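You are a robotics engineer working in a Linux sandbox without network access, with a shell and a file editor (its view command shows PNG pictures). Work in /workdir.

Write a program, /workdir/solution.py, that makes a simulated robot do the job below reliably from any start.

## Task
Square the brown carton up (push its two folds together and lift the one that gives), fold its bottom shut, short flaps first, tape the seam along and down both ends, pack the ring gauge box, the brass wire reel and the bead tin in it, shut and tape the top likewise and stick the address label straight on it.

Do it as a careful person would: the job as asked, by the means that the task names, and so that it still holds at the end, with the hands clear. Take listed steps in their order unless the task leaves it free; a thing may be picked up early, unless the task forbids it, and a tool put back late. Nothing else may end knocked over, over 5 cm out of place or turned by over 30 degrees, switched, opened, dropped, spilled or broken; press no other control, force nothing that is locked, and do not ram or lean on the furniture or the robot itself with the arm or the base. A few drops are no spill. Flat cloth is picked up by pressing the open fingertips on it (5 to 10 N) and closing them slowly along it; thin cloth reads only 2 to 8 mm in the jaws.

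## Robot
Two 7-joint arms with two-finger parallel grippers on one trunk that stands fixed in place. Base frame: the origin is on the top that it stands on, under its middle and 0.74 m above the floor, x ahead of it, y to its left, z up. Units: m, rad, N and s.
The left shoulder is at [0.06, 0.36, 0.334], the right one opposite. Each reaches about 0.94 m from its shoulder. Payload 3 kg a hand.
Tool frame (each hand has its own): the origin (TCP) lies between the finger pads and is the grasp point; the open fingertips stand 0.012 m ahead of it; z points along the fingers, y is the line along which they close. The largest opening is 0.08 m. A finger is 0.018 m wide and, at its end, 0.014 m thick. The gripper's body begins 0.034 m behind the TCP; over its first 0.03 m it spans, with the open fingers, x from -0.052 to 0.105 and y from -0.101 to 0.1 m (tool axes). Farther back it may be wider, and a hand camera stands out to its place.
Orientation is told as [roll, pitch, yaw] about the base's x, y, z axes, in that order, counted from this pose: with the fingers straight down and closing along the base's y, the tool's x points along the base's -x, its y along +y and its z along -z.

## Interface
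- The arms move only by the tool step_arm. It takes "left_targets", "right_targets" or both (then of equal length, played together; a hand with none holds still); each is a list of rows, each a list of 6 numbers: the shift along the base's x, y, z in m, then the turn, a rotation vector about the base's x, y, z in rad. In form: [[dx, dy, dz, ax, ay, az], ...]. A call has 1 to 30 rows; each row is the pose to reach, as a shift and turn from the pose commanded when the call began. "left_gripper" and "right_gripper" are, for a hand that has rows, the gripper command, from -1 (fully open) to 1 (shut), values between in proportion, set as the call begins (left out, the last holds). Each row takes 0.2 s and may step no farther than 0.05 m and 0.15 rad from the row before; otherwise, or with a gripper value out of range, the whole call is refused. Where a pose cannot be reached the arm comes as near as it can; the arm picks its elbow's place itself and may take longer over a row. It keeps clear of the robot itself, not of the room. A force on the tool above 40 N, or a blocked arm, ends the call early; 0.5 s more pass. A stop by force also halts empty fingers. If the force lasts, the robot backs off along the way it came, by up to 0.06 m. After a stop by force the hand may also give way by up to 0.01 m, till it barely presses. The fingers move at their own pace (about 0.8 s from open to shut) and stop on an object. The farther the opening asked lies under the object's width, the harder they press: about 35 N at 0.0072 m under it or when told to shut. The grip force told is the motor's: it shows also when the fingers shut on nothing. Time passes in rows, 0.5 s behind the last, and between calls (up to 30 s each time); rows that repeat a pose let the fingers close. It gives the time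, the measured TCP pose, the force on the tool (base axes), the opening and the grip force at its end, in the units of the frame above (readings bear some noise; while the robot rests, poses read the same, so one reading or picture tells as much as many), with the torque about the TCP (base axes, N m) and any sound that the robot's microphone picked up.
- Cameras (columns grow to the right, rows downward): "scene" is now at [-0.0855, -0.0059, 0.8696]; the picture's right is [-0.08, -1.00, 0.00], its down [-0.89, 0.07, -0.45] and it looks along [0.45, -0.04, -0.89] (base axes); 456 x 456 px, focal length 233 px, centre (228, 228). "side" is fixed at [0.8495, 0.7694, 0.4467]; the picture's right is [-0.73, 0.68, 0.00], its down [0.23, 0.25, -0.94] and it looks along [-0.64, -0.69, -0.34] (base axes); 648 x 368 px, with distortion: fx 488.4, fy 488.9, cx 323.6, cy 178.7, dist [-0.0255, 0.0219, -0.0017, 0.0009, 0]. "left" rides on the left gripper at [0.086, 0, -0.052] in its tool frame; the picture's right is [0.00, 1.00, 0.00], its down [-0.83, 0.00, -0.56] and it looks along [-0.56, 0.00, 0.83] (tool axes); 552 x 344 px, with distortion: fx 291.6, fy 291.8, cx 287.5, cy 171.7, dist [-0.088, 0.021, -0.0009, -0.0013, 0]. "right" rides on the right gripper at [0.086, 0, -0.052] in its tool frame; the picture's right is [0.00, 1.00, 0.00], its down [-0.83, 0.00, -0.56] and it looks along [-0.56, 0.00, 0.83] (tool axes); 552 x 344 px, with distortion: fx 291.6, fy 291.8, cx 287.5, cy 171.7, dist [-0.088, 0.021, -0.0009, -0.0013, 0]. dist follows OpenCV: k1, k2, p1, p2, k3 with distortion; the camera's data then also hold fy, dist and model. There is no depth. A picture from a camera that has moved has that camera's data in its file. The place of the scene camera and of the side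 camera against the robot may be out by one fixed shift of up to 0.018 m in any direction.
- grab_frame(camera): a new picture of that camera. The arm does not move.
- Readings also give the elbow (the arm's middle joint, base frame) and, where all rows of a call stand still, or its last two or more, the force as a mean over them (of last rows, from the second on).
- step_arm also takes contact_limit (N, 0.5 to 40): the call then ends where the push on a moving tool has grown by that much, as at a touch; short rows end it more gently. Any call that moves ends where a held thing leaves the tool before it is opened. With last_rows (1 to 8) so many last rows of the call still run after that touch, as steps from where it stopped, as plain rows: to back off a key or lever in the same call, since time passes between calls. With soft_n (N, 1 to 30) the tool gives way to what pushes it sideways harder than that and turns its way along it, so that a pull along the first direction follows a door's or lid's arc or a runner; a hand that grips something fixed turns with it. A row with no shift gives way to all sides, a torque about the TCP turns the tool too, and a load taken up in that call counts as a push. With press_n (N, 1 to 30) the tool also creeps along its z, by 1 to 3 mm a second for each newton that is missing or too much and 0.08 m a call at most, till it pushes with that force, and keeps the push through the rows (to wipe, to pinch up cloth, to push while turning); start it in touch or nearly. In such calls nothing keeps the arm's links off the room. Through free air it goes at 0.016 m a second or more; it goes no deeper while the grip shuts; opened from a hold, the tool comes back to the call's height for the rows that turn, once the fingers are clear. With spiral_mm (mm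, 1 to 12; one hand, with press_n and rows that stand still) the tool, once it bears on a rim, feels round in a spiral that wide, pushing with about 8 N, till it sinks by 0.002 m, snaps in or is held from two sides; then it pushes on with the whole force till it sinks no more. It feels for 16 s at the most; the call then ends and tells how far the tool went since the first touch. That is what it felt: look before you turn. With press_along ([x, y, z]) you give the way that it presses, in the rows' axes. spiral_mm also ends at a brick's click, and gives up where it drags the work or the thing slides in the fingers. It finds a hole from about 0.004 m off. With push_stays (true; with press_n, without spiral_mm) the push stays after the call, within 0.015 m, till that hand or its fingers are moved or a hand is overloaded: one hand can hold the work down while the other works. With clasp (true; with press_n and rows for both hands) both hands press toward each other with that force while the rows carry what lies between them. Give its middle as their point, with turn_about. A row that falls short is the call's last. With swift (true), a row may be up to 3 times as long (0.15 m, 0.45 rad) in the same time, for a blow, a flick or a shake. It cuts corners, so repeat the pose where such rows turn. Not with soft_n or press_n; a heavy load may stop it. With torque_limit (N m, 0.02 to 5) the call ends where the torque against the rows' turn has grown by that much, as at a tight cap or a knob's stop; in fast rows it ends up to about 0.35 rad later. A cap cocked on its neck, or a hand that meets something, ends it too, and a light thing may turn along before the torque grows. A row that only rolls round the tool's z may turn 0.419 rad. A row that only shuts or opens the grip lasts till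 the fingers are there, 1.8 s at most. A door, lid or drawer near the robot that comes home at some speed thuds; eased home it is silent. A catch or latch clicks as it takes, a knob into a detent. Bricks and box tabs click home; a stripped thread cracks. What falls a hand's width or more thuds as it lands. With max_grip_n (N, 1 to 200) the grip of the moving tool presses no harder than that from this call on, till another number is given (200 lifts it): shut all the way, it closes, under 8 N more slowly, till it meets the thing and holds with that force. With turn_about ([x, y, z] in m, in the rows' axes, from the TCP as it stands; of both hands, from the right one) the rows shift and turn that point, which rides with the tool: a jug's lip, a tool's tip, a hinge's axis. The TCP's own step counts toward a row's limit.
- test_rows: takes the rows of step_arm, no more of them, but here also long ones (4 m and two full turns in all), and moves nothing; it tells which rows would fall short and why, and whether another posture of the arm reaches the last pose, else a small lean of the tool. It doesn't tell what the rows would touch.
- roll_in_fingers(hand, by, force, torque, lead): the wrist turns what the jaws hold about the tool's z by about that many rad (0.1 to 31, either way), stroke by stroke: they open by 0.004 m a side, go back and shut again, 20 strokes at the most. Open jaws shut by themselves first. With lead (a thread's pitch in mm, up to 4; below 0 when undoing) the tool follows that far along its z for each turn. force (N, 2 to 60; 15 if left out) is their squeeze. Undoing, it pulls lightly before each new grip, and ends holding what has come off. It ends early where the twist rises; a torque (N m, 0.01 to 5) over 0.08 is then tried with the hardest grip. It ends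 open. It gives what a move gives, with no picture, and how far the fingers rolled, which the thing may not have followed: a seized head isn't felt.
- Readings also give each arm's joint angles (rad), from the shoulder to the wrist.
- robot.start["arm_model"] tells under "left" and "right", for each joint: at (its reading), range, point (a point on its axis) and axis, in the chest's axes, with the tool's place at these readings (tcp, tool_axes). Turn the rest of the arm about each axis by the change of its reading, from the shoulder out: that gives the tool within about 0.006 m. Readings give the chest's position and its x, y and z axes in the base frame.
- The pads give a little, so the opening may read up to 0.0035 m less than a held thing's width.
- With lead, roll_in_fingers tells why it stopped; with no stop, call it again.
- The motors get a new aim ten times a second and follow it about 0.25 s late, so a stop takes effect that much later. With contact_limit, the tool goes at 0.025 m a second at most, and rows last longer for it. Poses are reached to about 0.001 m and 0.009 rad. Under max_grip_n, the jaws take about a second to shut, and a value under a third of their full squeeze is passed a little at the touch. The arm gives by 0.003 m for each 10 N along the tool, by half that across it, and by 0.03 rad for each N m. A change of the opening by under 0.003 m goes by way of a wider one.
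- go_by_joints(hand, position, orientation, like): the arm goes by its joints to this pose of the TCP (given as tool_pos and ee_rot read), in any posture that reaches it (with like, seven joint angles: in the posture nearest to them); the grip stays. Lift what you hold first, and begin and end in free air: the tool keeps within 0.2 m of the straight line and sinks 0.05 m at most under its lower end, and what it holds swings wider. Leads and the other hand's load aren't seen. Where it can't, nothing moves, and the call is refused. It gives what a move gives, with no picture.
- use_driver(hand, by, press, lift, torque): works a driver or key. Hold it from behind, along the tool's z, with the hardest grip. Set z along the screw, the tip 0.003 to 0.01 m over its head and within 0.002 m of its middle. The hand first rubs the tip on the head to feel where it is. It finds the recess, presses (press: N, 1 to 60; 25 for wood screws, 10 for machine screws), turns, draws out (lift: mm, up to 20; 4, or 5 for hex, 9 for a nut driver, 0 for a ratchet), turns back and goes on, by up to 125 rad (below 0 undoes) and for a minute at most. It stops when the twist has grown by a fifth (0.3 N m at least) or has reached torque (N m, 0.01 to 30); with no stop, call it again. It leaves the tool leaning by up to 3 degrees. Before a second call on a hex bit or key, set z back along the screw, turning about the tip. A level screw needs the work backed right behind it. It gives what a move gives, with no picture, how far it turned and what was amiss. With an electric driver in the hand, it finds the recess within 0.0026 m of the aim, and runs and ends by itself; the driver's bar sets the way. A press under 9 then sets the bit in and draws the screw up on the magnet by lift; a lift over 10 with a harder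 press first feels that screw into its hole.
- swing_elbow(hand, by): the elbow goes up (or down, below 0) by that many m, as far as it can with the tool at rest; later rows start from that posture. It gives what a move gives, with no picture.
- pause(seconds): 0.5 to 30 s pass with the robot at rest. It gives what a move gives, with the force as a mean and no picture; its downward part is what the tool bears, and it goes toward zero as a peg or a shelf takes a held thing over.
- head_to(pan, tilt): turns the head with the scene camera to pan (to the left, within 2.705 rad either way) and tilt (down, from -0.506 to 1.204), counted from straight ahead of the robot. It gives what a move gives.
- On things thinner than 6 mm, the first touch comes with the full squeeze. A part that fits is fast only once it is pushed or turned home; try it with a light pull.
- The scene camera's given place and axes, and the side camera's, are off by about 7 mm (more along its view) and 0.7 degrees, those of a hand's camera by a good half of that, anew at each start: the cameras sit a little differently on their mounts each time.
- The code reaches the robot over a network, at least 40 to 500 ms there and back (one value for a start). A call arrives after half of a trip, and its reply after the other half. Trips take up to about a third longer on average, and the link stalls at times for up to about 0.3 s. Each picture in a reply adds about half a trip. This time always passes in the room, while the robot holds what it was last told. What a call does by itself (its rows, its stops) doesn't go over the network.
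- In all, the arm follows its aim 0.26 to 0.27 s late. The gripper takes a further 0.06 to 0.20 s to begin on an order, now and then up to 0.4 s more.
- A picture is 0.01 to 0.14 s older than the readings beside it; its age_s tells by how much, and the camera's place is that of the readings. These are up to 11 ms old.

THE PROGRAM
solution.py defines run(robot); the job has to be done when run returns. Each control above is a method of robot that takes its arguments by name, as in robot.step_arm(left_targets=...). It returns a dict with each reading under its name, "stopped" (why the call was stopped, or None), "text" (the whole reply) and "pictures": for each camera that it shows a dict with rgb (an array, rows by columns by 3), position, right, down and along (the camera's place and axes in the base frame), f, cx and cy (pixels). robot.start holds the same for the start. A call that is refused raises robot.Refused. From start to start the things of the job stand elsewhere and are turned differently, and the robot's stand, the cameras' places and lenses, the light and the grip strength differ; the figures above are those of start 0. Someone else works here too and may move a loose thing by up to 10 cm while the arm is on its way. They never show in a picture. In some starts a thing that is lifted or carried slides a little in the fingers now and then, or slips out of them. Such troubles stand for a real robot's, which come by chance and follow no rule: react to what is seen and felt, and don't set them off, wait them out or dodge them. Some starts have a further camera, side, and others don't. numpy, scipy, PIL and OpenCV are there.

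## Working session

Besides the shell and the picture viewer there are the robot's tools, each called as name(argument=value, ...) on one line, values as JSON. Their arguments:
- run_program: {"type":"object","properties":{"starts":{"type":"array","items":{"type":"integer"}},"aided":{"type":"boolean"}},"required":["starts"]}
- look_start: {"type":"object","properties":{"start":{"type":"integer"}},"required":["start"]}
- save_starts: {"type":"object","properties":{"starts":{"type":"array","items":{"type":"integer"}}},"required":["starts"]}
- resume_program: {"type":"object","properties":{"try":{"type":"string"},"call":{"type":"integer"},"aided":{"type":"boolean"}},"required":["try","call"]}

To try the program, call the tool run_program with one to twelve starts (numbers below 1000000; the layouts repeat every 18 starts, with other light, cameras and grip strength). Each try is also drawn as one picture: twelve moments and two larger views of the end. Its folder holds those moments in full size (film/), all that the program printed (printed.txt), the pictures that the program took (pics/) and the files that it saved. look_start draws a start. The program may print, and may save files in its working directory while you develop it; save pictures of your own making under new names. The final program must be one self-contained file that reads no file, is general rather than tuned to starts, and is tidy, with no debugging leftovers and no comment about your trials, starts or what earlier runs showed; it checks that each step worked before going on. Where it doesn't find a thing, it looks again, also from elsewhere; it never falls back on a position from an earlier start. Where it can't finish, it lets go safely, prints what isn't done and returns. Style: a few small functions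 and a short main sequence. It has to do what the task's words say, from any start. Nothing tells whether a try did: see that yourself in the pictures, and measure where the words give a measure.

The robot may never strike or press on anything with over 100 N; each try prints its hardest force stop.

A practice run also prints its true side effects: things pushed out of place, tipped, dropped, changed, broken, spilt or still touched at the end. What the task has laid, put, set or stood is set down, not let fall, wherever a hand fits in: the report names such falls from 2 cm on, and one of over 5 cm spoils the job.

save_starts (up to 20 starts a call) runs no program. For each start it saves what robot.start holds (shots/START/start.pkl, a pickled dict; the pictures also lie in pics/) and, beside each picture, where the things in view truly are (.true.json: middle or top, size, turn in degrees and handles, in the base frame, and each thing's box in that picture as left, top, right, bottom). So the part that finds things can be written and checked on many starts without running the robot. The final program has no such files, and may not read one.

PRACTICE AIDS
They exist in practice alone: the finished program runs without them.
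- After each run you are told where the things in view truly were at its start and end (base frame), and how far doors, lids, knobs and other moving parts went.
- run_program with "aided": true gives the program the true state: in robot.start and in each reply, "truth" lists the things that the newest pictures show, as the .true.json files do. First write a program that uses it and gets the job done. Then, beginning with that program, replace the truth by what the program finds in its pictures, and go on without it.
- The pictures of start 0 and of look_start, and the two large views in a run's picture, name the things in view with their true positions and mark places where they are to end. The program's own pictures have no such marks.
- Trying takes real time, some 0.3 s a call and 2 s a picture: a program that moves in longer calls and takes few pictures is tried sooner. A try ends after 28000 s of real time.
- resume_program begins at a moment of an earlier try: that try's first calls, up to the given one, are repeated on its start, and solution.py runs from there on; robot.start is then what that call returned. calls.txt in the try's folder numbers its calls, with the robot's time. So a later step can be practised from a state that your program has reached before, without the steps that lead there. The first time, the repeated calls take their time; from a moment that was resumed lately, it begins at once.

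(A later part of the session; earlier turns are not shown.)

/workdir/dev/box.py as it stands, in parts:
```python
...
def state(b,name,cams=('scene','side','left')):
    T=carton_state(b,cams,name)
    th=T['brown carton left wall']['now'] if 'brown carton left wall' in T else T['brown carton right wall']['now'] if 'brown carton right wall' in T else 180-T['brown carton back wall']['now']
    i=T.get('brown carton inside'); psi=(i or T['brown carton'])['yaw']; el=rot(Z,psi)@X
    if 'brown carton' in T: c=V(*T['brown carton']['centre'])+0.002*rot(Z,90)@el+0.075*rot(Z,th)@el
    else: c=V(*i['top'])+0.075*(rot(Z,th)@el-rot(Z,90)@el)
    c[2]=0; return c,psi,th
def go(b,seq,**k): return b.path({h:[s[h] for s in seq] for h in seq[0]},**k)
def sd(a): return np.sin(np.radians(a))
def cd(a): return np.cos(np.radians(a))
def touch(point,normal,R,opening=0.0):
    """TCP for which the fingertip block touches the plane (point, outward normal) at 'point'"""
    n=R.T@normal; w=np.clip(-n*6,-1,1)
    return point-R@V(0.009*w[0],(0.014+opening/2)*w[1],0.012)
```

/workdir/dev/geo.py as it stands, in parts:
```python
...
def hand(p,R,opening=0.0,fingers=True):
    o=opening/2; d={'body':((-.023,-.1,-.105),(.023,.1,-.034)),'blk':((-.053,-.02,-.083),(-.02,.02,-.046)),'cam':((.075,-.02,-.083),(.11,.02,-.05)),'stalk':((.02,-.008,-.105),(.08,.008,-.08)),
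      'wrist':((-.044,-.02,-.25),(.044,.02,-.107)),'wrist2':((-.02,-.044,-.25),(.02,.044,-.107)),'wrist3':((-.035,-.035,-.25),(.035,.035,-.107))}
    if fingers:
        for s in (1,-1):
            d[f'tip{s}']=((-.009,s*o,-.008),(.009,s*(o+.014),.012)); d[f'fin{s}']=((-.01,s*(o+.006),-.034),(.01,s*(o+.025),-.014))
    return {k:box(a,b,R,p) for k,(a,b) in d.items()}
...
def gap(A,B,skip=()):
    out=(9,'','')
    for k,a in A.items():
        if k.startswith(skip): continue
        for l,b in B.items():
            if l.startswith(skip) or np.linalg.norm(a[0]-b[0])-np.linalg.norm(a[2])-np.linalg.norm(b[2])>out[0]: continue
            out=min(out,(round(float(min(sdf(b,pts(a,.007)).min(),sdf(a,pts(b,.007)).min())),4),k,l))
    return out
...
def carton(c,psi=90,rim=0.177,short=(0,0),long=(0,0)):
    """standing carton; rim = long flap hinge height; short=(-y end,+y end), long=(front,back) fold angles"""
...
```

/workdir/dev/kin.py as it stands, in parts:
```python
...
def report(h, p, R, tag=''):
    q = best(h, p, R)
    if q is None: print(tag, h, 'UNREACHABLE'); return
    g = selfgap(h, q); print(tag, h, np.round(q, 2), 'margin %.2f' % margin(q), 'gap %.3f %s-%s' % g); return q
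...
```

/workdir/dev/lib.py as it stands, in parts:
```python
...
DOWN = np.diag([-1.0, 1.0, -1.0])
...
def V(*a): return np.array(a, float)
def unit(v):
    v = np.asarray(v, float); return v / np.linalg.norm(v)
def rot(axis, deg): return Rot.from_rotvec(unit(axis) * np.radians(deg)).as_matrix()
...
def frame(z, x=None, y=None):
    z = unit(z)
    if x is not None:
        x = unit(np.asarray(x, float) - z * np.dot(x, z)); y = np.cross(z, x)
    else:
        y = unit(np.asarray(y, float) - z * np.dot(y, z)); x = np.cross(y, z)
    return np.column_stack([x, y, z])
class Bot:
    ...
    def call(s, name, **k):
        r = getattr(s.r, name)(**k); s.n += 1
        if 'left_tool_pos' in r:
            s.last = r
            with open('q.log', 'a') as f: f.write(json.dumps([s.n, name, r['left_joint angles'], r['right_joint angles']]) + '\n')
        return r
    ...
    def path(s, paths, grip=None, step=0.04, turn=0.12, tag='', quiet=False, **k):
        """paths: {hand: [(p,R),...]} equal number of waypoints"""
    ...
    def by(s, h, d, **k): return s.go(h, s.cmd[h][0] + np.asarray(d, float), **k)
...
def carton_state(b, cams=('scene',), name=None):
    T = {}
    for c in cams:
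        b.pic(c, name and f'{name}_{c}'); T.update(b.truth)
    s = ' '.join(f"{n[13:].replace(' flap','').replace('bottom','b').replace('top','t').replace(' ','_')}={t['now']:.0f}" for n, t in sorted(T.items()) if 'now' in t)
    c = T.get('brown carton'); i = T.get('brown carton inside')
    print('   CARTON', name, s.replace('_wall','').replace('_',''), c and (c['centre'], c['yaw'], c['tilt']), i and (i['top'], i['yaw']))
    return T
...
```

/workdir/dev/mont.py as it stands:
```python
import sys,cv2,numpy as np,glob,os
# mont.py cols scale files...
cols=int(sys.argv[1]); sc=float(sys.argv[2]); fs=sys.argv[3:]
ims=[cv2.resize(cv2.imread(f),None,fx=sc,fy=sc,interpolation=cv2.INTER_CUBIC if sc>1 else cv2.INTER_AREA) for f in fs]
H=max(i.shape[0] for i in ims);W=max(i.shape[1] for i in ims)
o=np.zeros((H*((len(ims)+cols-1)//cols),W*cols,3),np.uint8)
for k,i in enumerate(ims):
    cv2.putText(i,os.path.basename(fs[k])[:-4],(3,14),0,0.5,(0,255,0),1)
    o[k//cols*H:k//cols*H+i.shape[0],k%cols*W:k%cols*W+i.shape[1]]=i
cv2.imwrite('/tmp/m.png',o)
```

resume_program(try="015_start7", call=134, aided=true)

```text
start 7: the program ran to its end; ended at 289 s after 18 calls; force stops 2, the hardest at 61 N; side effects: kit carton back bottom is still touched; kit carton front bottom is still touched; picture: runs/016_start7/film.png
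truly, at the start (base frame, m): brown carton middle [0.254, 0.135, 0.002], turned 90.0 degrees; ring gauge box middle [0.279, -0.278, 0.019], turned -148.0 degrees; brown carton inside top [0.299, 0.135, 0.079], turned 90.0 degrees; brass wire reel middle [0.27, -0.184, 0.017], turned -148.0 degrees; bead tin middle [0.197, -0.229, 0.018], turned -148.0 degrees; address label middle [0.08, -0.13, 0.075], turned 90.0 degrees; brown carton front bottom flap middle [0.343, 0.135, 0.002], turned to 0.0 degrees (shut 90.0, open 0.0); brown carton left bottom flap middle [0.339, 0.105, 0.008], turned to 0.0 degrees (shut 90.0, open 0.0); brown carton back bottom flap middle [0.343, 0.285, 0.011], turned to 0.0 degrees (shut 90.0, open 0.0); brown carton left wall middle [0.254, 0.105, 0.008], turned to 2.0 degrees (shut 90.0, open 0.0)
truly, at the end (base frame, m): brown carton middle [0.388, 0.007, 0.127], turned 86.0 degrees; ring gauge box middle [0.285, -0.296, 0.019], turned -154.0 degrees; brown carton inside top [0.312, 0.012, 0.171], turned 86.0 degrees; brass wire reel middle [0.285, -0.201, 0.017], turned -154.0 degrees; bead tin middle [0.209, -0.239, 0.018], turned -154.0 degrees; address label middle [0.08, -0.13, 0.075], turned 90.0 degrees; brown carton back bottom flap middle [0.24, 0.017, 0.215], turned to 7.8 degrees (shut 90.0, open 0.0); brown carton front bottom flap middle [0.383, 0.007, 0.215], turned to 8.0 degrees (shut 90.0, open 0.0); brown carton back wall middle [0.235, 0.017, 0.127], turned to 90.1 degrees (shut 90.0, open 0.0); brown carton right bottom flap middle [0.316, 0.083, 0.186], turned to 70.3 degrees (shut 90.0, open 0.0); brown carton left bottom flap middle [0.307, -0.059, 0.186], turned to 71.1 degrees (shut 90.0, open 0.0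); brown carton right wall middle [0.318, 0.119, 0.127], turned to 89.9 degrees (shut 90.0, open 0.0); brown carton left wall middle [0.305, -0.095, 0.127], turned to 89.9 degrees (shut 90.0, open 0.0); brown carton back top flap middle [0.234, 0.017, 0.038], turned to -0.6 degrees (shut 90.0, open 0.0); brown carton front top flap middle [0.387, 0.007, 0.038], turned to 1.4 degrees (shut 90.0, open 0.0); brown carton right top flap middle [0.318, 0.118, 0.042], turned to 1.0 degrees (shut 90.0, open 0.0)
truly, parts that move: brown carton front bottom flap turns from 90 (shut) to 0 (open) degrees: 0 at the start, -1.4 to 8.4 on the way, 8 at the end; brown carton left bottom flap turns from 90 (shut) to 0 (open) degrees: 0 at the start, 0 to 118.4 on the way, 71.1 at the end; brown carton back bottom flap turns from 90 (shut) to 0 (open) degrees: 0 at the start, -5.2 to 8.4 on the way, 7.8 at the end; brown carton left wall turns from 90 (shut) to 0 (open) degrees: 2 at the start, 2 to 97.7 on the way, 89.9 at the end; brown carton right bottom flap turns from 90 (shut) to 0 (open) degrees: -0.1 at the start, -0.1 to 116.5 on the way, 70.3 at the end; brown carton right wall turns from 90 (shut) to 0 (open) degrees: 97.7 at the start, 87.1 to 97.7 on the way, 89.9 at the end; brown carton back wall turns from 90 (shut) to 0 (open) degrees: 82.3 at the start, 82.3 to 92.9 on the way, 90.1 at the end; brown carton left top flap turns from 90 (shut) to 0 (open) degrees: -1 at the start, -1 to -1 on the way, -1 at the end
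   CARTON None backb=-4 backt=1 back=92 frontb=-1 leftb=71 leftt=-1 left=88 rightb=70 rightt=1 right=88 ([0.387, 0.004, 0.127], 87.0, 90) ([0.311, 0.007, 0.171], 87.0)
[5]  L p=[0.4005 0.0041 0.2471] r=[-0.0 -0.2 3.07] F=[0.0 -0.8 0.2] T=[-0.02 -0.01 -0.03] o=0.0596 q=[1.2 0.0 -0.5 2.2 0.2 1.0 -2.5]  
[5]  R p=[0.2207 0.0177 0.2485] r=[-0.0 -0.2 -0.08] F=[-0.9 0.5 0.8] T=[-0.02 -0.02 0.01] o=0.0599 q=[0.1 -0.8 1.2 2.6 0.7 0.9 0.8]  
[6] 20 L p=[0.3921 0.0062 0.2456] r=[-0.0 -0.19 3.07] F=[30.5 -2.3 4.7] T=[0.19 -0.28 -0.21] o=0.0597 q=[1.2 0.0 -0.5 2.3 0.1 1.0 -2.5]  
[6] 20 R p=[0.2309 0.0174 0.2445] r=[-0.01 -0.19 -0.07] F=[-30.2 -2.2 10.3] T=[-0.02 0.22 -0.1] o=0.0601 q=[0.0 -0.8 1.2 2.6 0.7 0.9 0.8]  
   CARTON p20 backb=8 backt=1 back=90 frontb=8 frontt=1 leftb=71 left=90 rightb=70 rightt=1 right=90 ([0.388, 0.005, 0.126], 86.0, 90) ([0.312, 0.011, 0.171], 86.0)
[10] 40 L p=[0.3904 0.0078 0.2445] r=[-0.01 -0.19 3.08] F=[5.1 0.3 0.7] T=[0.02 -0.09 -0.03] o=0.0595 q=[2.4 -0.4 -1.5 2.3 -0.3 1.0 -2.2] stopped in row 4 (left hand): passed its limit at 45 N 
[10] 40 R p=[0.2275 0.0185 0.2447] r=[-0.0 -0.18 -0.07] F=[-4.9 0.1 2.1] T=[0.03 0.02 0.02] o=0.0601 q=[0.0 -0.7 1.2 2.6 0.7 0.9 0.8] stopped in row 4 (left hand): passed its limit at 45 N 
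   CARTON p40 backb=8 backt=1 back=90 frontb=8 frontt=-1 leftb=71 left=90 rightb=70 rightt=1 right=90 ([0.386, 0.007, 0.127], 86.0, 90) ([0.309, 0.012, 0.171], 86.0)
[15]  L p=[0.394 0.0079 0.2443] r=[-0.0 -0.21 3.08] F=[3.6 -0.2 1.3] T=[-0.03 -0.01 0.0] o=0.0596 q=[2.4 -0.4 -1.6 2.3 -0.3 1.0 -2.2] stopped in row 2 (right hand): passed its limit at 61 N 
[15]  R p=[0.23 0.0194 0.2419] r=[-0.01 -0.21 -0.06] F=[-4.5 -1.0 0.5] T=[-0.01 0.04 -0.04] o=0.0601 q=[0.0 -0.7 1.2 2.6 0.7 0.9 0.8] stopped in row 2 (right hand): passed its limit at 61 N 
   CARTON r40 backb=8 backt=-1 back=90 frontb=8 frontt=1 leftb=71 left=90 rightb=70 rightt=1 right=90 ([0.388, 0.007, 0.127], 86.0, 90) ([0.312, 0.012, 0.171], 86.0)
```

```bash
cd /workdir; d=$(ls -d runs/* | tail -1); cut -c1-200 $d/printed.txt | head -9; python dev/mont.py 2 0.9 $d/{p40,p90}_side.png $d/r*_side.png $d/r*_right.png
```

```text
   CARTON None backb=-4 backt=1 back=92 frontb=-1 leftb=71 leftt=-1 left=88 rightb=70 rightt=1 right=88 ([0.387, 0.004, 0.127], 87.0, 90) ([0.311, 0.007, 0.171], 87.0)
[5]  L p=[0.4005 0.0041 0.2471] r=[-0.0 -0.2 3.07] F=[0.0 -0.8 0.2] T=[-0.02 -0.01 -0.03] o=0.0596 q=[1.2 0.0 -0.5 2.2 0.2 1.0 -2.5]  
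[5]  R p=[0.2207 0.0177 0.2485] r=[-0.0 -0.2 -0.08] F=[-0.9 0.5 0.8] T=[-0.02 -0.02 0.01] o=0.0599 q=[0.1 -0.8 1.2 2.6 0.7 0.9 0.8]  
[6] 20 L p=[0.3921 0.0062 0.2456] r=[-0.0 -0.19 3.07] F=[30.5 -2.3 4.7] T=[0.19 -0.28 -0.21] o=0.0597 q=[1.2 0.0 -0.5 2.3 0.1 1.0 -2.5]  
[6] 20 R p=[0.2309 0.0174 0.2445] r=[-0.01 -0.19 -0.07] F=[-30.2 -2.2 10.3] T=[-0.02 0.22 -0.1] o=0.0601 q=[0.0 -0.8 1.2 2.6 0.7 0.9 0.8]  
   CARTON p20 backb=8 backt=1 back=90 frontb=8 frontt=1 leftb=71 left=90 rightb=70 rightt=1 right=90 ([0.388, 0.005, 0.126], 86.0, 90) ([0.312, 0.011, 0.171], 86.0)
[10] 40 L p=[0.3904 0.0078 0.2445] r=[-0.01 -0.19 3.08] F=[5.1 0.3 0.7] T=[0.02 -0.09 -0.03] o=0.0595 q=[2.4 -0.4 -1.5 2.3 -0.3 1.0 -2.2] stopped in row 4 (left hand): passed its limit at 45 N 
[10] 40 R p=[0.2275 0.0185 0.2447] r=[-0.0 -0.18 -0.07] F=[-4.9 0.1 2.1] T=[0.03 0.02 0.02] o=0.0601 q=[0.0 -0.7 1.2 2.6 0.7 0.9 0.8] stopped in row 4 (left hand): passed its limit at 45 N 
   CARTON p40 backb=8 backt=1 back=90 frontb=8 frontt=-1 leftb=71 left=90 rightb=70 rightt=1 right=90 ([0.386, 0.007, 0.127], 86.0, 90) ([0.309, 0.012, 0.171], 86.0)[ WARN:0@0.025] global loadsave.cpp:275 findDecoder imread_('runs/016_start7/p90_side.png'): can't open/read file: check file path/integrity
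Traceback (most recent call last):
  File "/workdir/dev/mont.py", line 4, in <module>
    ims=[cv2.resize(cv2.imread(f),None,fx=sc,fy=sc,interpolation=cv2.INTER_CUBIC if sc>1 else cv2.INTER_AREA) for f in fs]
         ~~~~~~~~~~^^^^^^^^^^^^^^^^^^^^^^^^^^^^^^^^^^^^^^^^^^^^^^^^^^^^^^^^^^^^^^^^^^^^^^^^^^^^^^^^^^^^^^^^^^
cv2.error: OpenCV(4.12.0) /io/opencv/modules/imgproc/src/resize.cpp:4208: error: (-215:Assertion failed) !ssize.empty() in function 'resize'
```

View /tmp/m.png

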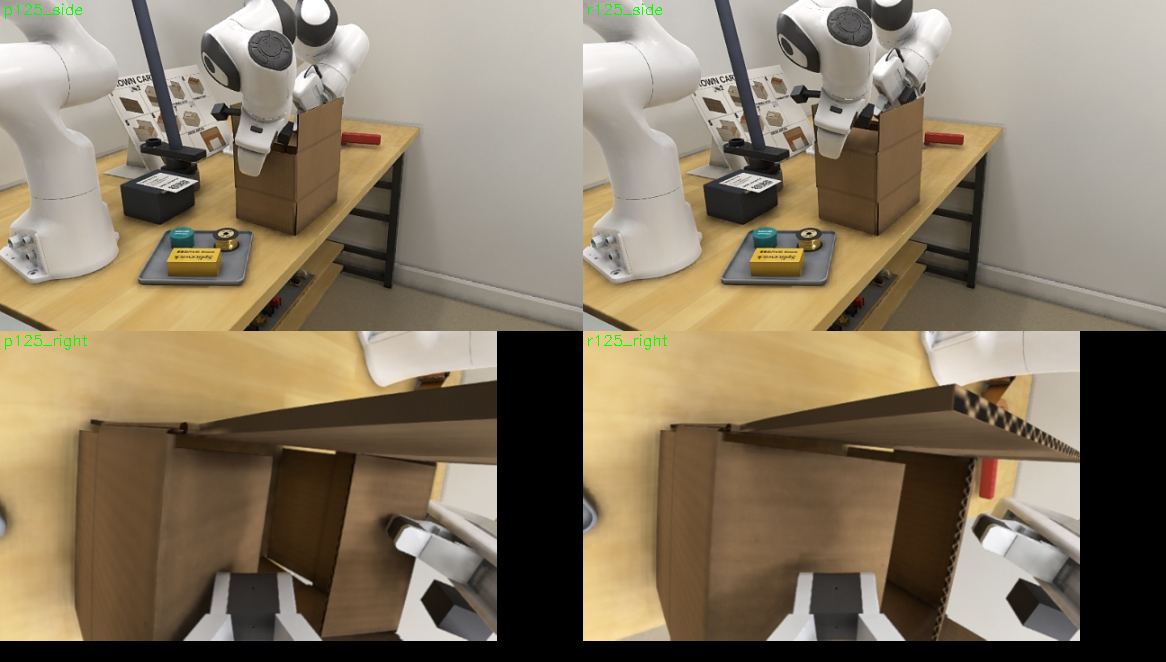

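```bash
cd /workdir
cat > solution.py <<'E'
import sys; sys.path.insert(0,'/workdir/dev')
from box import *
def run(robot):
    b=Bot(robot)
    c,psi,th=state(b,None); G=rot(Z,psi-90+(th-90)/2); el=rot(Z,psi)@X
    def push(ph,L=0.035,out=0.0,up=0.0):
        o={}; lam=np.interp(ph,[105,150],[40,28])
        for h,s in (('left',1),('right',-1)):
            R=G@rot(X,-s*lam)@rot(Y,20)@DOWN; n=s*G@Y; H=c+0.105*s*el+G@V(-0.015,0,0.173)
            d=cd(ph)*Z-sd(ph)*n; m=cd(ph)*n+sd(ph)*Z
            o[h]=(touch(H+L*d+0.004*m,m,R)+out*n+up*Z,R)
        return o
    go(b,[push(50,up=0.05),push(50)],grip={'left':0,'right':0},quiet=True)
    for top,hold in ((125,60),(135,0),(145,0),(145,30)):
        if not go(b,[push(a) for a in range(60,top+1,5)]+[push(top)]*2,tag=f'{top}'): return
        carton_state(b,('side','right'),f'p{top}')
        for i in range(hold//30): b.call('pause',seconds=30)
        go(b,[push(a) for a in range(top,55,-10)],quiet=True); carton_state(b,('side','right'),f'r{top}')
    go(b,[push(0,out=0.02,up=0.1)],quiet=True)
E
```

```text
(no output)
```

resume_program(try="015_start7", call=134, aided=true)

```text
start 7: the program ran to its end; ended at 390 s after 32 calls; force stops 0; side effects: none; picture: runs/017_start7/film.png
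truly, at the start (base frame, m): brown carton middle [0.254, 0.135, 0.002], turned 90.0 degrees; ring gauge box middle [0.279, -0.278, 0.019], turned -148.0 degrees; brown carton inside top [0.299, 0.135, 0.079], turned 90.0 degrees; brass wire reel middle [0.27, -0.184, 0.017], turned -148.0 degrees; bead tin middle [0.197, -0.229, 0.018], turned -148.0 degrees; address label middle [0.08, -0.13, 0.075], turned 90.0 degrees; brown carton front bottom flap middle [0.343, 0.135, 0.002], turned to 0.0 degrees (shut 90.0, open 0.0); brown carton left bottom flap middle [0.339, 0.105, 0.008], turned to 0.0 degrees (shut 90.0, open 0.0); brown carton back bottom flap middle [0.343, 0.285, 0.011], turned to 0.0 degrees (shut 90.0, open 0.0); brown carton left wall middle [0.254, 0.105, 0.008], turned to 2.0 degrees (shut 90.0, open 0.0)
truly, at the end (base frame, m): brown carton middle [0.387, 0.003, 0.127], turned 87.0 degrees; ring gauge box middle [0.285, -0.296, 0.019], turned -154.0 degrees; brown carton inside top [0.31, 0.008, 0.171], turned 87.0 degrees; brass wire reel middle [0.285, -0.201, 0.017], turned -154.0 degrees; bead tin middle [0.209, -0.239, 0.018], turned -154.0 degrees; address label middle [0.08, -0.13, 0.075], turned 90.0 degrees; brown carton right bottom flap middle [0.313, 0.08, 0.18], turned to 79.7 degrees (shut 90.0, open 0.0); brown carton left bottom flap middle [0.308, -0.058, 0.18], turned to 80.2 degrees (shut 90.0, open 0.0); brown carton back bottom flap middle [0.231, 0.018, 0.215], turned to -4.1 degrees (shut 90.0, open 0.0); brown carton right wall middle [0.316, 0.117, 0.127], turned to 87.6 degrees (shut 90.0, open 0.0); brown carton left wall middle [0.304, -0.096, 0.127], turned to 87.6 degrees (shut 90.0, open 0.0); brown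 carton front bottom flap middle [0.387, 0.003, 0.215], turned to -1.2 degrees (shut 90.0, open 0.0); brown carton back wall middle [0.234, 0.018, 0.127], turned to 92.4 degrees (shut 90.0, open 0.0); brown carton right top flap middle [0.316, 0.117, 0.042], turned to 0.9 degrees (shut 90.0, open 0.0); brown carton left top flap middle [0.304, -0.096, 0.042], turned to -0.9 degrees (shut 90.0, open 0.0); brown carton back top flap middle [0.234, 0.018, 0.038], turned to 1.0 degrees (shut 90.0, open 0.0)
truly, parts that move: brown carton front bottom flap turns from 90 (shut) to 0 (open) degrees: 0 at the start, -1.3 to 0 on the way, -1.2 at the end; brown carton left bottom flap turns from 90 (shut) to 0 (open) degrees: 0 at the start, 0 to 132.6 on the way, 80.2 at the end; brown carton back bottom flap turns from 90 (shut) to 0 (open) degrees: 0 at the start, -4.3 to 0 on the way, -4.1 at the end; brown carton left wall turns from 90 (shut) to 0 (open) degrees: 2 at the start, 2 to 87.6 on the way, 87.6 at the end; brown carton right bottom flap turns from 90 (shut) to 0 (open) degrees: 69.9 at the start, 69.9 to 131.8 on the way, 79.7 at the end; brown carton right wall turns from 90 (shut) to 0 (open) degrees: 87.5 at the start, 87.3 to 87.6 on the way, 87.6 at the end; brown carton back wall turns from 90 (shut) to 0 (open) degrees: 92.5 at the start, 92.4 to 92.7 on the way, 92.4 at the end; brown carton left top flap turns from 90 (shut) to 0 (open) degrees: -1 at the start, -1 to -0.9 on the way, -0.9 at the end
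27], 87.0, 90) ([0.311, 0.007, 0.171], 87.0)
[5] 125 L p=[0.2967 0.0828 0.1761] r=[-0.64 0.29 -0.28] F=[-0.5 0.2 3.2] T=[-0.02 -0.02 0.03] o=0.0 q=[1.1 -0.2 -0.5 2.8 0.9 0.8 -0.3]  
[5] 125 R p=[0.2904 -0.0577 0.1766] r=[0.63 0.29 0.13] F=[-0.8 2.1 3.4] T=[-0.03 0.0 0.01] o=0.0002 q=[-0.0 -0.3 0.7 2.8 1.3 0.9 -0.3]  
   CARTON p125 backb=-4 backt=-1 back=93 frontb=-1 leftb=117 leftt=-1 left=87 rightb=118 rightt=1 right=87 ([0.389, 0.003, 0.126], 87.0, 90) ([0.313, 0.007, 0.171], 87.0)
   CARTON r125 backb=-4 backt=1 back=93 frontb=-1 leftb=71 leftt=-1 left=87 rightb=71 rightt=1 right=87 ([0.387, 0.003, 0.127], 87.0, 90) ([0.31, 0.007, 0.171], 87.0)
[13] 135 L p=[0.2994 0.0841 0.1708] r=[-0.59 0.3 -0.27] F=[-1.4 -0.6 3.9] T=[0.02 0.02 0.03] o=0.0 q=[1.1 -0.2 -0.5 2.8 0.9 0.8 -0.2]  
[13] 135 R p=[0.2925 -0.0599 0.1716] r=[0.59 0.3 0.12] F=[-1.2 -0.2 4.6] T=[-0.02 -0.01 -0.02] o=0.0002 q=[-0.0 -0.2 0.7 2.8 1.2 0.9 -0.3]  
   CARTON p135 backb=-4 backt=-2 back=92 frontb=-1 leftb=125 leftt=-1 left=88 rightb=127 rightt=1 right=88 ([0.391, 0.003, 0.126], 87.0, 90) ([0.315, 0.007, 0.171], 87.0)
   CARTON r135 backb=-4 backt=1 back=92 frontb=-1 leftb=74 leftt=-1 left=88 rightb=74 rightt=1 right=88 ([0.387, 0.003, 0.127], 87.0, 90) ([0.31, 0.007, 0.171], 87.0)
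[19] 145 L p=[0.302 0.0851 0.1681] r=[-0.53 0.3 -0.25] F=[-3.1 -7.1 13.4] T=[0.28 -0.24 -0.08] o=0.0 q=[1.1 -0.2 -0.4 2.8 0.8 0.8 -0.2]  
[19] 145 R p=[0.2958 -0.0615 0.1674] r=[0.54 0.3 0.11] F=[2.0 7.2 9.6] T=[-0.25 -0.08 0.16] o=0.0002 q=[-0.0 -0.2 0.8 2.8 1.2 0.8 -0.2]  
   CARTON p145 backb=-4 backt=-4 back=93 frontb=-1 leftb=132 leftt=-1 left=87 rightb=132 rightt=1 right=87 ([0.395, 0.003, 0.126], 87.0, 90) ([0.318, 0.007, 0.171], 87.0)
   CARTON r145 backb=-4 backt=1 back=93 frontb=-1 leftb=78 leftt=-1 left=87 rightb=78 rightt=1 right=87 ([0.387, 0.003, 0.127], 87.0, 90) ([0.31, 0.007, 0.171], 87.0)
[25] 145 L p=[0.3016 0.0849 0.1678] r=[-0.54 0.3 -0.26] F=[-2.6 -5.0 11.9] T=[0.16 -0.22 -0.12] o=0.0 q=[1.1 -0.2 -0.5 2.8 0.8 0.8 -0.2]  
[25] 145 R p=[0.2952 -0.0611 0.1668] r=[0.53 0.3 0.11] F=[0.2 6.9 9.1] T=[-0.2 -0.07 0.14] o=0.0002 q=[-0.0 -0.2 0.8 2.8 1.2 0.8 -0.2]  
   CARTON p145 backb=-4 backt=-4 back=93 frontb=-1 leftb=133 leftt=-1 left=87 rightb=132 rightt=1 right=87 ([0.394, 0.003, 0.126], 87.0, 90) ([0.318, 0.007, 0.171], 87.0)
   CARTON r145 backb=-4 backt=1 back=92 frontb=-1 leftb=80 leftt=-1 left=88 rightb=80 rightt=1 right=88 ([0.387, 0.003, 0.127], 87.0, 90) ([0.31, 0.008, 0.171], 87.0)
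```

```bash
cd /workdir; d=$(ls -d runs/* | tail -1); cut -c1-200 $d/printed.txt | head -6 | sed 's/backt.*leftb/leftb/'
```

```text
   CARTON None backb=-4 leftb=71 leftt=-1 left=88 rightb=70 rightt=1 right=88 ([0.387, 0.004, 0.127], 87.0, 90) ([0.311, 0.007, 0.171], 87.0)
[5] 125 L p=[0.2967 0.0828 0.1761] r=[-0.64 0.29 -0.28] F=[-0.5 0.2 3.2] T=[-0.02 -0.02 0.03] o=0.0 q=[1.1 -0.2 -0.5 2.8 0.9 0.8 -0.3]  
[5] 125 R p=[0.2904 -0.0577 0.1766] r=[0.63 0.29 0.13] F=[-0.8 2.1 3.4] T=[-0.03 0.0 0.01] o=0.0002 q=[-0.0 -0.3 0.7 2.8 1.3 0.9 -0.3]  
   CARTON p125 backb=-4 leftb=117 leftt=-1 left=87 rightb=118 rightt=1 right=87 ([0.389, 0.003, 0.126], 87.0, 90) ([0.313, 0.007, 0.171], 87.0)
   CARTON r125 backb=-4 leftb=71 leftt=-1 left=87 rightb=71 rightt=1 right=87 ([0.387, 0.003, 0.127], 87.0, 90) ([0.31, 0.007, 0.171], 87.0)
[13] 135 L p=[0.2994 0.0841 0.1708] r=[-0.59 0.3 -0.27] F=[-1.4 -0.6 3.9] T=[0.02 0.02 0.03] o=0.0 q=[1.1 -0.2 -0.5 2.8 0.9 0.8 -0.2]  
```

```bash
cd /workdir
cat >> dev/box.py <<'E'
def edge(c,G,s,ph,rim,lean,R0=None,bite=0.0025,out=0.0,up=0.0,y=0.0):
    """fingertip ends on the free edge of long flap s (+1 front, -1 back) folded by ph"""
    R=G@rot(Y,s*lean)@(frame(-Z,x=s*X) if R0 is None else R0); n=s*G@X; H=c+0.075*n+V(0,0,rim)+y*G@Y
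    d=cd(ph)*Z-sd(ph)*n; m=cd(ph)*n+sd(ph)*Z; o=n-R[:,2]*(n@R[:,2])
    e=H+(0.075-np.interp(ph,[15,45],[bite,0]))*d+0.004*m
    return e+np.interp(ph,[30,80],[0.002,0.008])*unit(o)-0.012*R[:,2]+out*n+up*Z+Z*np.interp(ph,[75,90],[0,0.016*sd(lean)]),R
E
cat > /tmp/t.py <<'E'
from box import *
import geo,kin
G=np.eye(3)
for c,rim in ((V(.31,.01,0),.177),(V(.225,.1,0),.105)):
 for off,ln in ((.035,10),(.04,10),(.035,5)):
  r=(c+V(-off,0,rim+0.012),rot(Y,-ln)@DOWN); print(off,ln); kin.report('right',*r)
  for ph,lean in ((0,15),(30,15),(50,22)):
    l=edge(c,G,1,ph,rim,lean); C=geo.carton(c,rim=rim,short=(92,92),long=(ph,0))
    print(ph,geo.gap(geo.hand(*l,.06),geo.hand(*r,.08)),geo.gap(geo.hand(*r,.08),C,skip=('tip',)))
E
export PYTHONPATH=$PYTHONPATH:/workdir/dev; python /tmp/t.py
```

```text
0.035 10
 right [-0.21 -0.55  1.4   2.64  0.67  0.64  0.63] margin 0.40 gap 0.078 hand-l5b
0 (0.0571, 'blk', 'blk') (0.0055, 'body', 'lflap-1')
30 (0.0191, 'blk', 'wrist') (0.0055, 'body', 'lflap-1')
50 (0.0072, 'blk', 'wrist') (0.0055, 'body', 'lflap-1')
0.04 10
 right [-0.23 -0.66  1.43  2.63  0.8   0.71  0.54] margin 0.41 gap 0.079 hand-l5b
0 (0.0609, 'blk', 'blk') (0.0005, 'body', 'lflap-1')
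30 (0.024, 'blk', 'wrist') (0.0005, 'body', 'lflap-1')
50 (0.0122, 'blk', 'wrist') (0.0005, 'body', 'lflap-1')
0.035 5
 right [ 0.7  -0.13  0.37  2.65 -0.05  0.57  1.11] margin 0.39 gap 0.079 hand-l5b
0 (0.0468, 'blk', 'wrist') (0.0114, 'body', 'lflap-1')
30 (0.0089, 'blk', 'wrist') (0.0114, 'body', 'lflap-1')
50 (-0.0011, 'blk', 'wrist') (0.0114, 'body', 'lflap-1')
0.035 10
 right [ 1.26  0.19  0.05  2.49 -0.41  0.45  1.67] margin 0.40 gap 0.073 cam-plate
0 (0.0571, 'blk', 'blk') (0.0055, 'body', 'lflap-1')
30 (0.0191, 'blk', 'wrist') (0.0055, 'body', 'lflap-1')
50 (0.0072, 'blk', 'wrist') (0.0055, 'body', 'lflap-1')
0.04 10
 right [ 1.31  0.19  0.01  2.49 -0.4   0.45  1.67] margin 0.40 gap 0.072 cam-plate
0 (0.0609, 'blk', 'blk') (0.0005, 'body', 'lflap-1')
30 (0.024, 'blk', 'wrist') (0.0005, 'body', 'lflap-1')
50 (0.0122, 'blk', 'wrist') (0.0005, 'body', 'lflap-1')
0.035 5
 right [ 1.17  0.19  0.13  2.48 -0.25  0.45  1.51] margin 0.55 gap 0.079 cam-plate
0 (0.0468, 'blk', 'wrist') (0.0114, 'body', 'lflap-1')
30 (0.0089, 'blk', 'wrist') (0.0114, 'body', 'lflap-1')
50 (-0.0011, 'blk', 'wrist') (0.0114, 'body', 'lflap-1')
```

```bash
cd /workdir; cat > solution.py <<'E'
import sys; sys.path.insert(0,'/workdir/dev')
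from box import *
def run(robot):
    b=Bot(robot); rim=0.177
    c,psi,th=state(b,None); G=rot(Z,psi-90+(th-90)/2)
    b.path({'left':[(V(0.46,0.15,0.33),frame(-Z,x=Y))],'right':[(V(0.27,-0.03,0.33),DOWN)]},grip={'left':0.06,'right':0.08},quiet=True)
    Rr=G@rot(Y,-6)@DOWN; pr=c+G@V(-0.033,0,rim+0.008)
    E=lambda s,ph,**k: edge(c,G,s,ph,rim,np.interp(ph,[15,45],[15,32] if s>0 else [12,15]),**k)
    b.path({'left':[E(1,0,up=0.05,out=0.02),E(1,0,up=0.01)],'right':[(pr+0.1*Z,Rr),(pr+0.04*Z,Rr)]},quiet=True)
    b.go('right',pr,step=0.008); carton_state(b,('side','right','scene'),'B')
    for a0,a1 in ((0,10),(15,25),(30,45)):
        ok=b.path({'left':[E(1,a) for a in range(a0,a1+1,5)]},step=0.005,tag=f'{a1}'); carton_state(b,('side','left'),f'C{a1}')
        if not ok: return
    b.by('right',0.1*Z,step=0.02,quiet=True)
    b.path({'right':[E(-1,0,up=0.04,out=0.02)]},grip={'right':0.06},quiet=True)
    b.path({'left':[E(1,a) for a in range(50,91,5)]},step=0.005,tag='90'); carton_state(b,('side','left'),'D')
    b.path({'left':[E(1,a) for a in range(80,39,-10)]+[E(1,40,out=0.05,up=0.05)]},quiet=True)
    c,psi,th=state(b,'D2'); G=rot(Z,psi-90+(th-90)/2)
    b.path({'right':[E(-1,-4,up=0.01)]},quiet=True)
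    for a0,a1 in ((-4,11),(15,45),(50,90)):
        ok=b.path({'right':[E(-1,a) for a in range(a0,a1+1,5)]},step=0.005,tag=f'{a1}'); carton_state(b,('side','right'),f'E{a1}')
        if not ok: return
    b.path({'right':[E(-1,a) for a in range(80,39,-10)]+[E(-1,40,up=0.05)]},quiet=True)
    state(b,'F')
E
```

```text
(no output)
```

resume_program(try="015_start7", call=134, aided=true)

```text
start 7: the program ran to its end; ended at 311 s after 41 calls; force stops 0; side effects: none; picture: runs/018_start7/film.png
truly, at the start (base frame, m): brown carton middle [0.254, 0.135, 0.002], turned 90.0 degrees; ring gauge box middle [0.279, -0.278, 0.019], turned -148.0 degrees; brown carton inside top [0.299, 0.135, 0.079], turned 90.0 degrees; brass wire reel middle [0.27, -0.184, 0.017], turned -148.0 degrees; bead tin middle [0.197, -0.229, 0.018], turned -148.0 degrees; address label middle [0.08, -0.13, 0.075], turned 90.0 degrees; brown carton front bottom flap middle [0.343, 0.135, 0.002], turned to 0.0 degrees (shut 90.0, open 0.0); brown carton left bottom flap middle [0.339, 0.105, 0.008], turned to 0.0 degrees (shut 90.0, open 0.0); brown carton back bottom flap middle [0.343, 0.285, 0.011], turned to 0.0 degrees (shut 90.0, open 0.0); brown carton left wall middle [0.254, 0.105, 0.008], turned to 2.0 degrees (shut 90.0, open 0.0)
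truly, at the end (base frame, m): brown carton middle [0.385, 0.008, 0.127], turned 86.0 degrees; ring gauge box middle [0.285, -0.296, 0.019], turned -154.0 degrees; brass wire reel middle [0.285, -0.201, 0.017], turned -154.0 degrees; bead tin middle [0.209, -0.239, 0.018], turned -154.0 degrees; address label middle [0.08, -0.13, 0.075], turned 90.0 degrees; brown carton back bottom flap middle [0.258, 0.016, 0.205], turned to 44.1 degrees (shut 90.0, open 0.0); brown carton front bottom flap middle [0.36, 0.01, 0.206], turned to 40.9 degrees (shut 90.0, open 0.0); brown carton left bottom flap middle [0.304, -0.056, 0.176], turned to 86.3 degrees (shut 90.0, open 0.0); brown carton right bottom flap middle [0.312, 0.082, 0.176], turned to 86.5 degrees (shut 90.0, open 0.0); brown carton back wall middle [0.231, 0.018, 0.127], turned to 90.2 degrees (shut 90.0, open 0.0); brown carton left wall middle [0.301, -0.094, 0.127], turned to 89.8 degrees (shut 90.0, open 0.0); brown carton right wall middle [0.314, 0.12, 0.127], turned to 89.8 degrees (shut 90.0, open 0.0); brown carton front top flap middle [0.384, 0.008, 0.038], turned to 0.4 degrees (shut 90.0, open 0.0); brown carton back top flap middle [0.232, 0.018, 0.038], turned to 1.5 degrees (shut 90.0, open 0.0); brown carton left top flap middle [0.301, -0.094, 0.042], turned to -0.9 degrees (shut 90.0, open 0.0); label feeder middle [0.054, -0.13, 0.038], turned 90.0 degrees
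truly, parts that move: brown carton front bottom flap turns from 90 (shut) to 0 (open) degrees: 0 at the start, -1.3 to 87.3 on the way, 40.9 at the end; brown carton left bottom flap turns from 90 (shut) to 0 (open) degrees: 0 at the start, 0 to 91.8 on the way, 86.3 at the end; brown carton back bottom flap turns from 90 (shut) to 0 (open) degrees: 0 at the start, -4.3 to 86.3 on the way, 44.1 at the end; brown carton left wall turns from 90 (shut) to 0 (open) degrees: 2 at the start, 2 to 89.9 on the way, 89.8 at the end; brown carton right bottom flap turns from 90 (shut) to 0 (open) degrees: 69.9 at the start, 69.9 to 92 on the way, 86.5 at the end; brown carton right wall turns from 90 (shut) to 0 (open) degrees: 87.5 at the start, 87.5 to 89.8 on the way, 89.8 at the end; brown carton back wall turns from 90 (shut) to 0 (open) degrees: 92.5 at the start, 90.1 to 92.5 on the way, 90.2 at the end; brown carton left top flap turns from 90 (shut) to 0 (open) degrees: -1 at the start, -1 to -0.9 on the way, -0.9 at the end
8 1.5 2.6 0.9 0.9 0.5]  
   CARTON B backb=-4 backt=1 back=92 frontb=-1 leftb=92 leftt=-1 left=88 rightb=92 rightt=1 right=88 ([0.387, 0.003, 0.126], 87.0, 90) ([0.311, 0.007, 0.171], 87.0)
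[10] 10 L p=[0.383 0.0052 0.2639] r=[0.0 -0.26 3.07] F=[1.6 2.0 11.3] T=[-0.05 0.01 0.03] o=0.0596 q=[2.4 -0.7 -1.5 2.2 -0.5 1.2 -2.0]  
   CARTON C10 backb=-4 backt=1 back=92 frontb=7 frontt=1 leftb=92 leftt=-1 left=88 rightb=92 rightt=1 right=88 ([0.387, 0.003, 0.126], 87.0, 90) ([0.311, 0.007, 0.171], 87.0)
[13] 25 L p=[0.3658 0.0059 0.2593] r=[0.0 -0.35 3.07] F=[1.2 0.4 10.6] T=[-0.21 0.03 0.04] o=0.0596 q=[2.4 -0.7 -1.5 2.2 -0.4 1.3 -2.0]  
   CARTON C25 backb=-4 backt=1 back=92 frontb=21 frontt=1 leftb=92 leftt=-1 left=88 rightb=92 right=88 ([0.387, 0.003, 0.126], 87.0, 90) ([0.31, 0.007, 0.171], 87.0)
[16] 45 L p=[0.3448 0.0072 0.2434] r=[0.01 -0.56 3.07] F=[0.4 -1.8 6.2] T=[-0.25 0.04 0.01] o=0.0598 q=[2.5 -0.8 -1.6 2.2 -0.3 1.3 -2.0]  
   CARTON C45 backb=-4 backt=1 back=92 frontb=43 frontt=1 leftb=92 leftt=-1 left=88 rightb=92 ([0.387, 0.003, 0.126], 87.0, 90) None
[21] 90 L p=[0.3242 0.0092 0.1976] r=[0.0 -0.56 3.07] F=[0.9 -1.2 3.5] T=[-0.06 0.01 -0.05] o=0.0599 q=[2.5 -0.8 -1.7 2.3 -0.4 1.2 -2.0]  
   CARTON D backb=-4 backt=1 back=92 frontb=87 frontt=1 leftb=90 leftt=-1 left=88 rightb=89 ([0.387, 0.004, 0.127], 87.0, 90) ([0.31, 0.008, 0.171], 87.0)
   CARTON D2 backb=-4 backt=1 back=92 frontb=44 frontt=1 leftb=88 leftt=-1 left=88 rightb=84 ([0.387, 0.004, 0.127], 87.0, 90) ([0.31, 0.008, 0.171], 87.0)
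[29] 11 R p=[0.2404 0.0162 0.264] r=[0.0 -0.21 -0.08] F=[-2.7 -2.5 8.0] T=[0.03 -0.02 0.0] o=0.0598 q=[-0.1 -1.0 1.2 2.6 0.8 1.1 0.6]  
   CARTON E11 backb=6 backt=-3 back=92 frontb=44 frontt=4 leftb=88 leftt=-1 left=88 ([0.392, 0.004, 0.126], 87.0, 90) None
[32] 45 R p=[0.2794 0.0134 0.2468] r=[0.0 -0.26 -0.08] F=[0.3 -1.1 7.3] T=[-0.12 -0.03 0.01] o=0.0598 q=[-0.2 -0.9 1.3 2.6 0.9 0.9 0.6]  
   CARTON E45 backb=41 backt=-0 back=90 frontb=41 frontt=0 leftb=86 leftt=-1 left=90 rightb=86 ([0.39, 0.008, 0.126], 87.0, 90) None
[35] 90 R p=[0.3001 0.0117 0.1971] r=[0.0 -0.26 -0.08] F=[1.8 -1.2 3.5] T=[-0.05 0.0 0.03] o=0.0598 q=[-0.3 -0.9 1.5 2.6 1.0 0.8 0.5]  
   CARTON E90 backb=86 back=90 frontb=41 frontt=0 leftb=90 leftt=-1 left=90 rightb=90 ([0.384, 0.008, 0.126], 86.0, 90) ([0.308, 0.013, 0.171], 86.0)
   CARTON F backb=44 backt=2 back=90 frontb=41 frontt=0 leftb=86 leftt=-1 left=90 rightb=86 ([0.385, 0.008, 0.127], 86.0, 90) ([0.308, 0.013, 0.171], 86.0)
```

```bash
cd /workdir; d=$(ls -d runs/* | tail -1); cut -c1-200 $d/printed.txt | head -14 | sed 's/ [a-z]*t=-\?[01] / /g'
```

```text
   CARTON None backb=-4 back=92 frontb=-1 leftb=71 left=88 rightb=70 right=88 ([0.387, 0.004, 0.127], 87.0, 90) ([0.311, 0.007, 0.171], 87.0)
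[6]  R p=[0.2772 0.013 0.1861] r=[-0.0 -0.1 -0.07] F=[-0.8 0.8 2.6] T=[0.0 0.04 -0.04] o=0.0799 q=[-0.3 -0.8 1.5 2.6 0.9 0.9 0.5]  
   CARTON B backb=-4 back=92 frontb=-1 leftb=92 left=88 rightb=92 right=88 ([0.387, 0.003, 0.126], 87.0, 90) ([0.311, 0.007, 0.171], 87.0)
[10] 10 L p=[0.383 0.0052 0.2639] r=[0.0 -0.26 3.07] F=[1.6 2.0 11.3] T=[-0.05 0.01 0.03] o=0.0596 q=[2.4 -0.7 -1.5 2.2 -0.5 1.2 -2.0]  
   CARTON C10 backb=-4 back=92 frontb=7 leftb=92 left=88 rightb=92 right=88 ([0.387, 0.003, 0.126], 87.0, 90) ([0.311, 0.007, 0.171], 87.0)
[13] 25 L p=[0.3658 0.0059 0.2593] r=[0.0 -0.35 3.07] F=[1.2 0.4 10.6] T=[-0.21 0.03 0.04] o=0.0596 q=[2.4 -0.7 -1.5 2.2 -0.4 1.3 -2.0]  
   CARTON C25 backb=-4 back=92 frontb=21 leftb=92 left=88 rightb=92 right=88 ([0.387, 0.003, 0.126], 87.0, 90) ([0.31, 0.007, 0.171], 87.0)
[16] 45 L p=[0.3448 0.0072 0.2434] r=[0.01 -0.56 3.07] F=[0.4 -1.8 6.2] T=[-0.25 0.04 0.01] o=0.0598 q=[2.5 -0.8 -1.6 2.2 -0.3 1.3 -2.0]  
   CARTON C45 backb=-4 back=92 frontb=43 leftb=92 left=88 rightb=92 ([0.387, 0.003, 0.126], 87.0, 90) None
[21] 90 L p=[0.3242 0.0092 0.1976] r=[0.0 -0.56 3.07] F=[0.9 -1.2 3.5] T=[-0.06 0.01 -0.05] o=0.0599 q=[2.5 -0.8 -1.7 2.3 -0.4 1.2 -2.0]  
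   CARTON D backb=-4 back=92 frontb=87 leftb=90 left=88 rightb=89 ([0.387, 0.004, 0.127], 87.0, 90) ([0.31, 0.008, 0.171], 87.0)
   CARTON D2 backb=-4 back=92 frontb=44 leftb=88 left=88 rightb=84 ([0.387, 0.004, 0.127], 87.0, 90) ([0.31, 0.008, 0.171], 87.0)
[29] 11 R p=[0.2404 0.0162 0.264] r=[0.0 -0.21 -0.08] F=[-2.7 -2.5 8.0] T=[0.03 -0.02 0.0] o=0.0598 q=[-0.1 -1.0 1.2 2.6 0.8 1.1 0.6]  
   CARTON E11 backb=6 backt=-3 back=92 frontb=44 frontt=4 leftb=88 left=88 ([0.392, 0.004, 0.126], 87.0, 90) None
```

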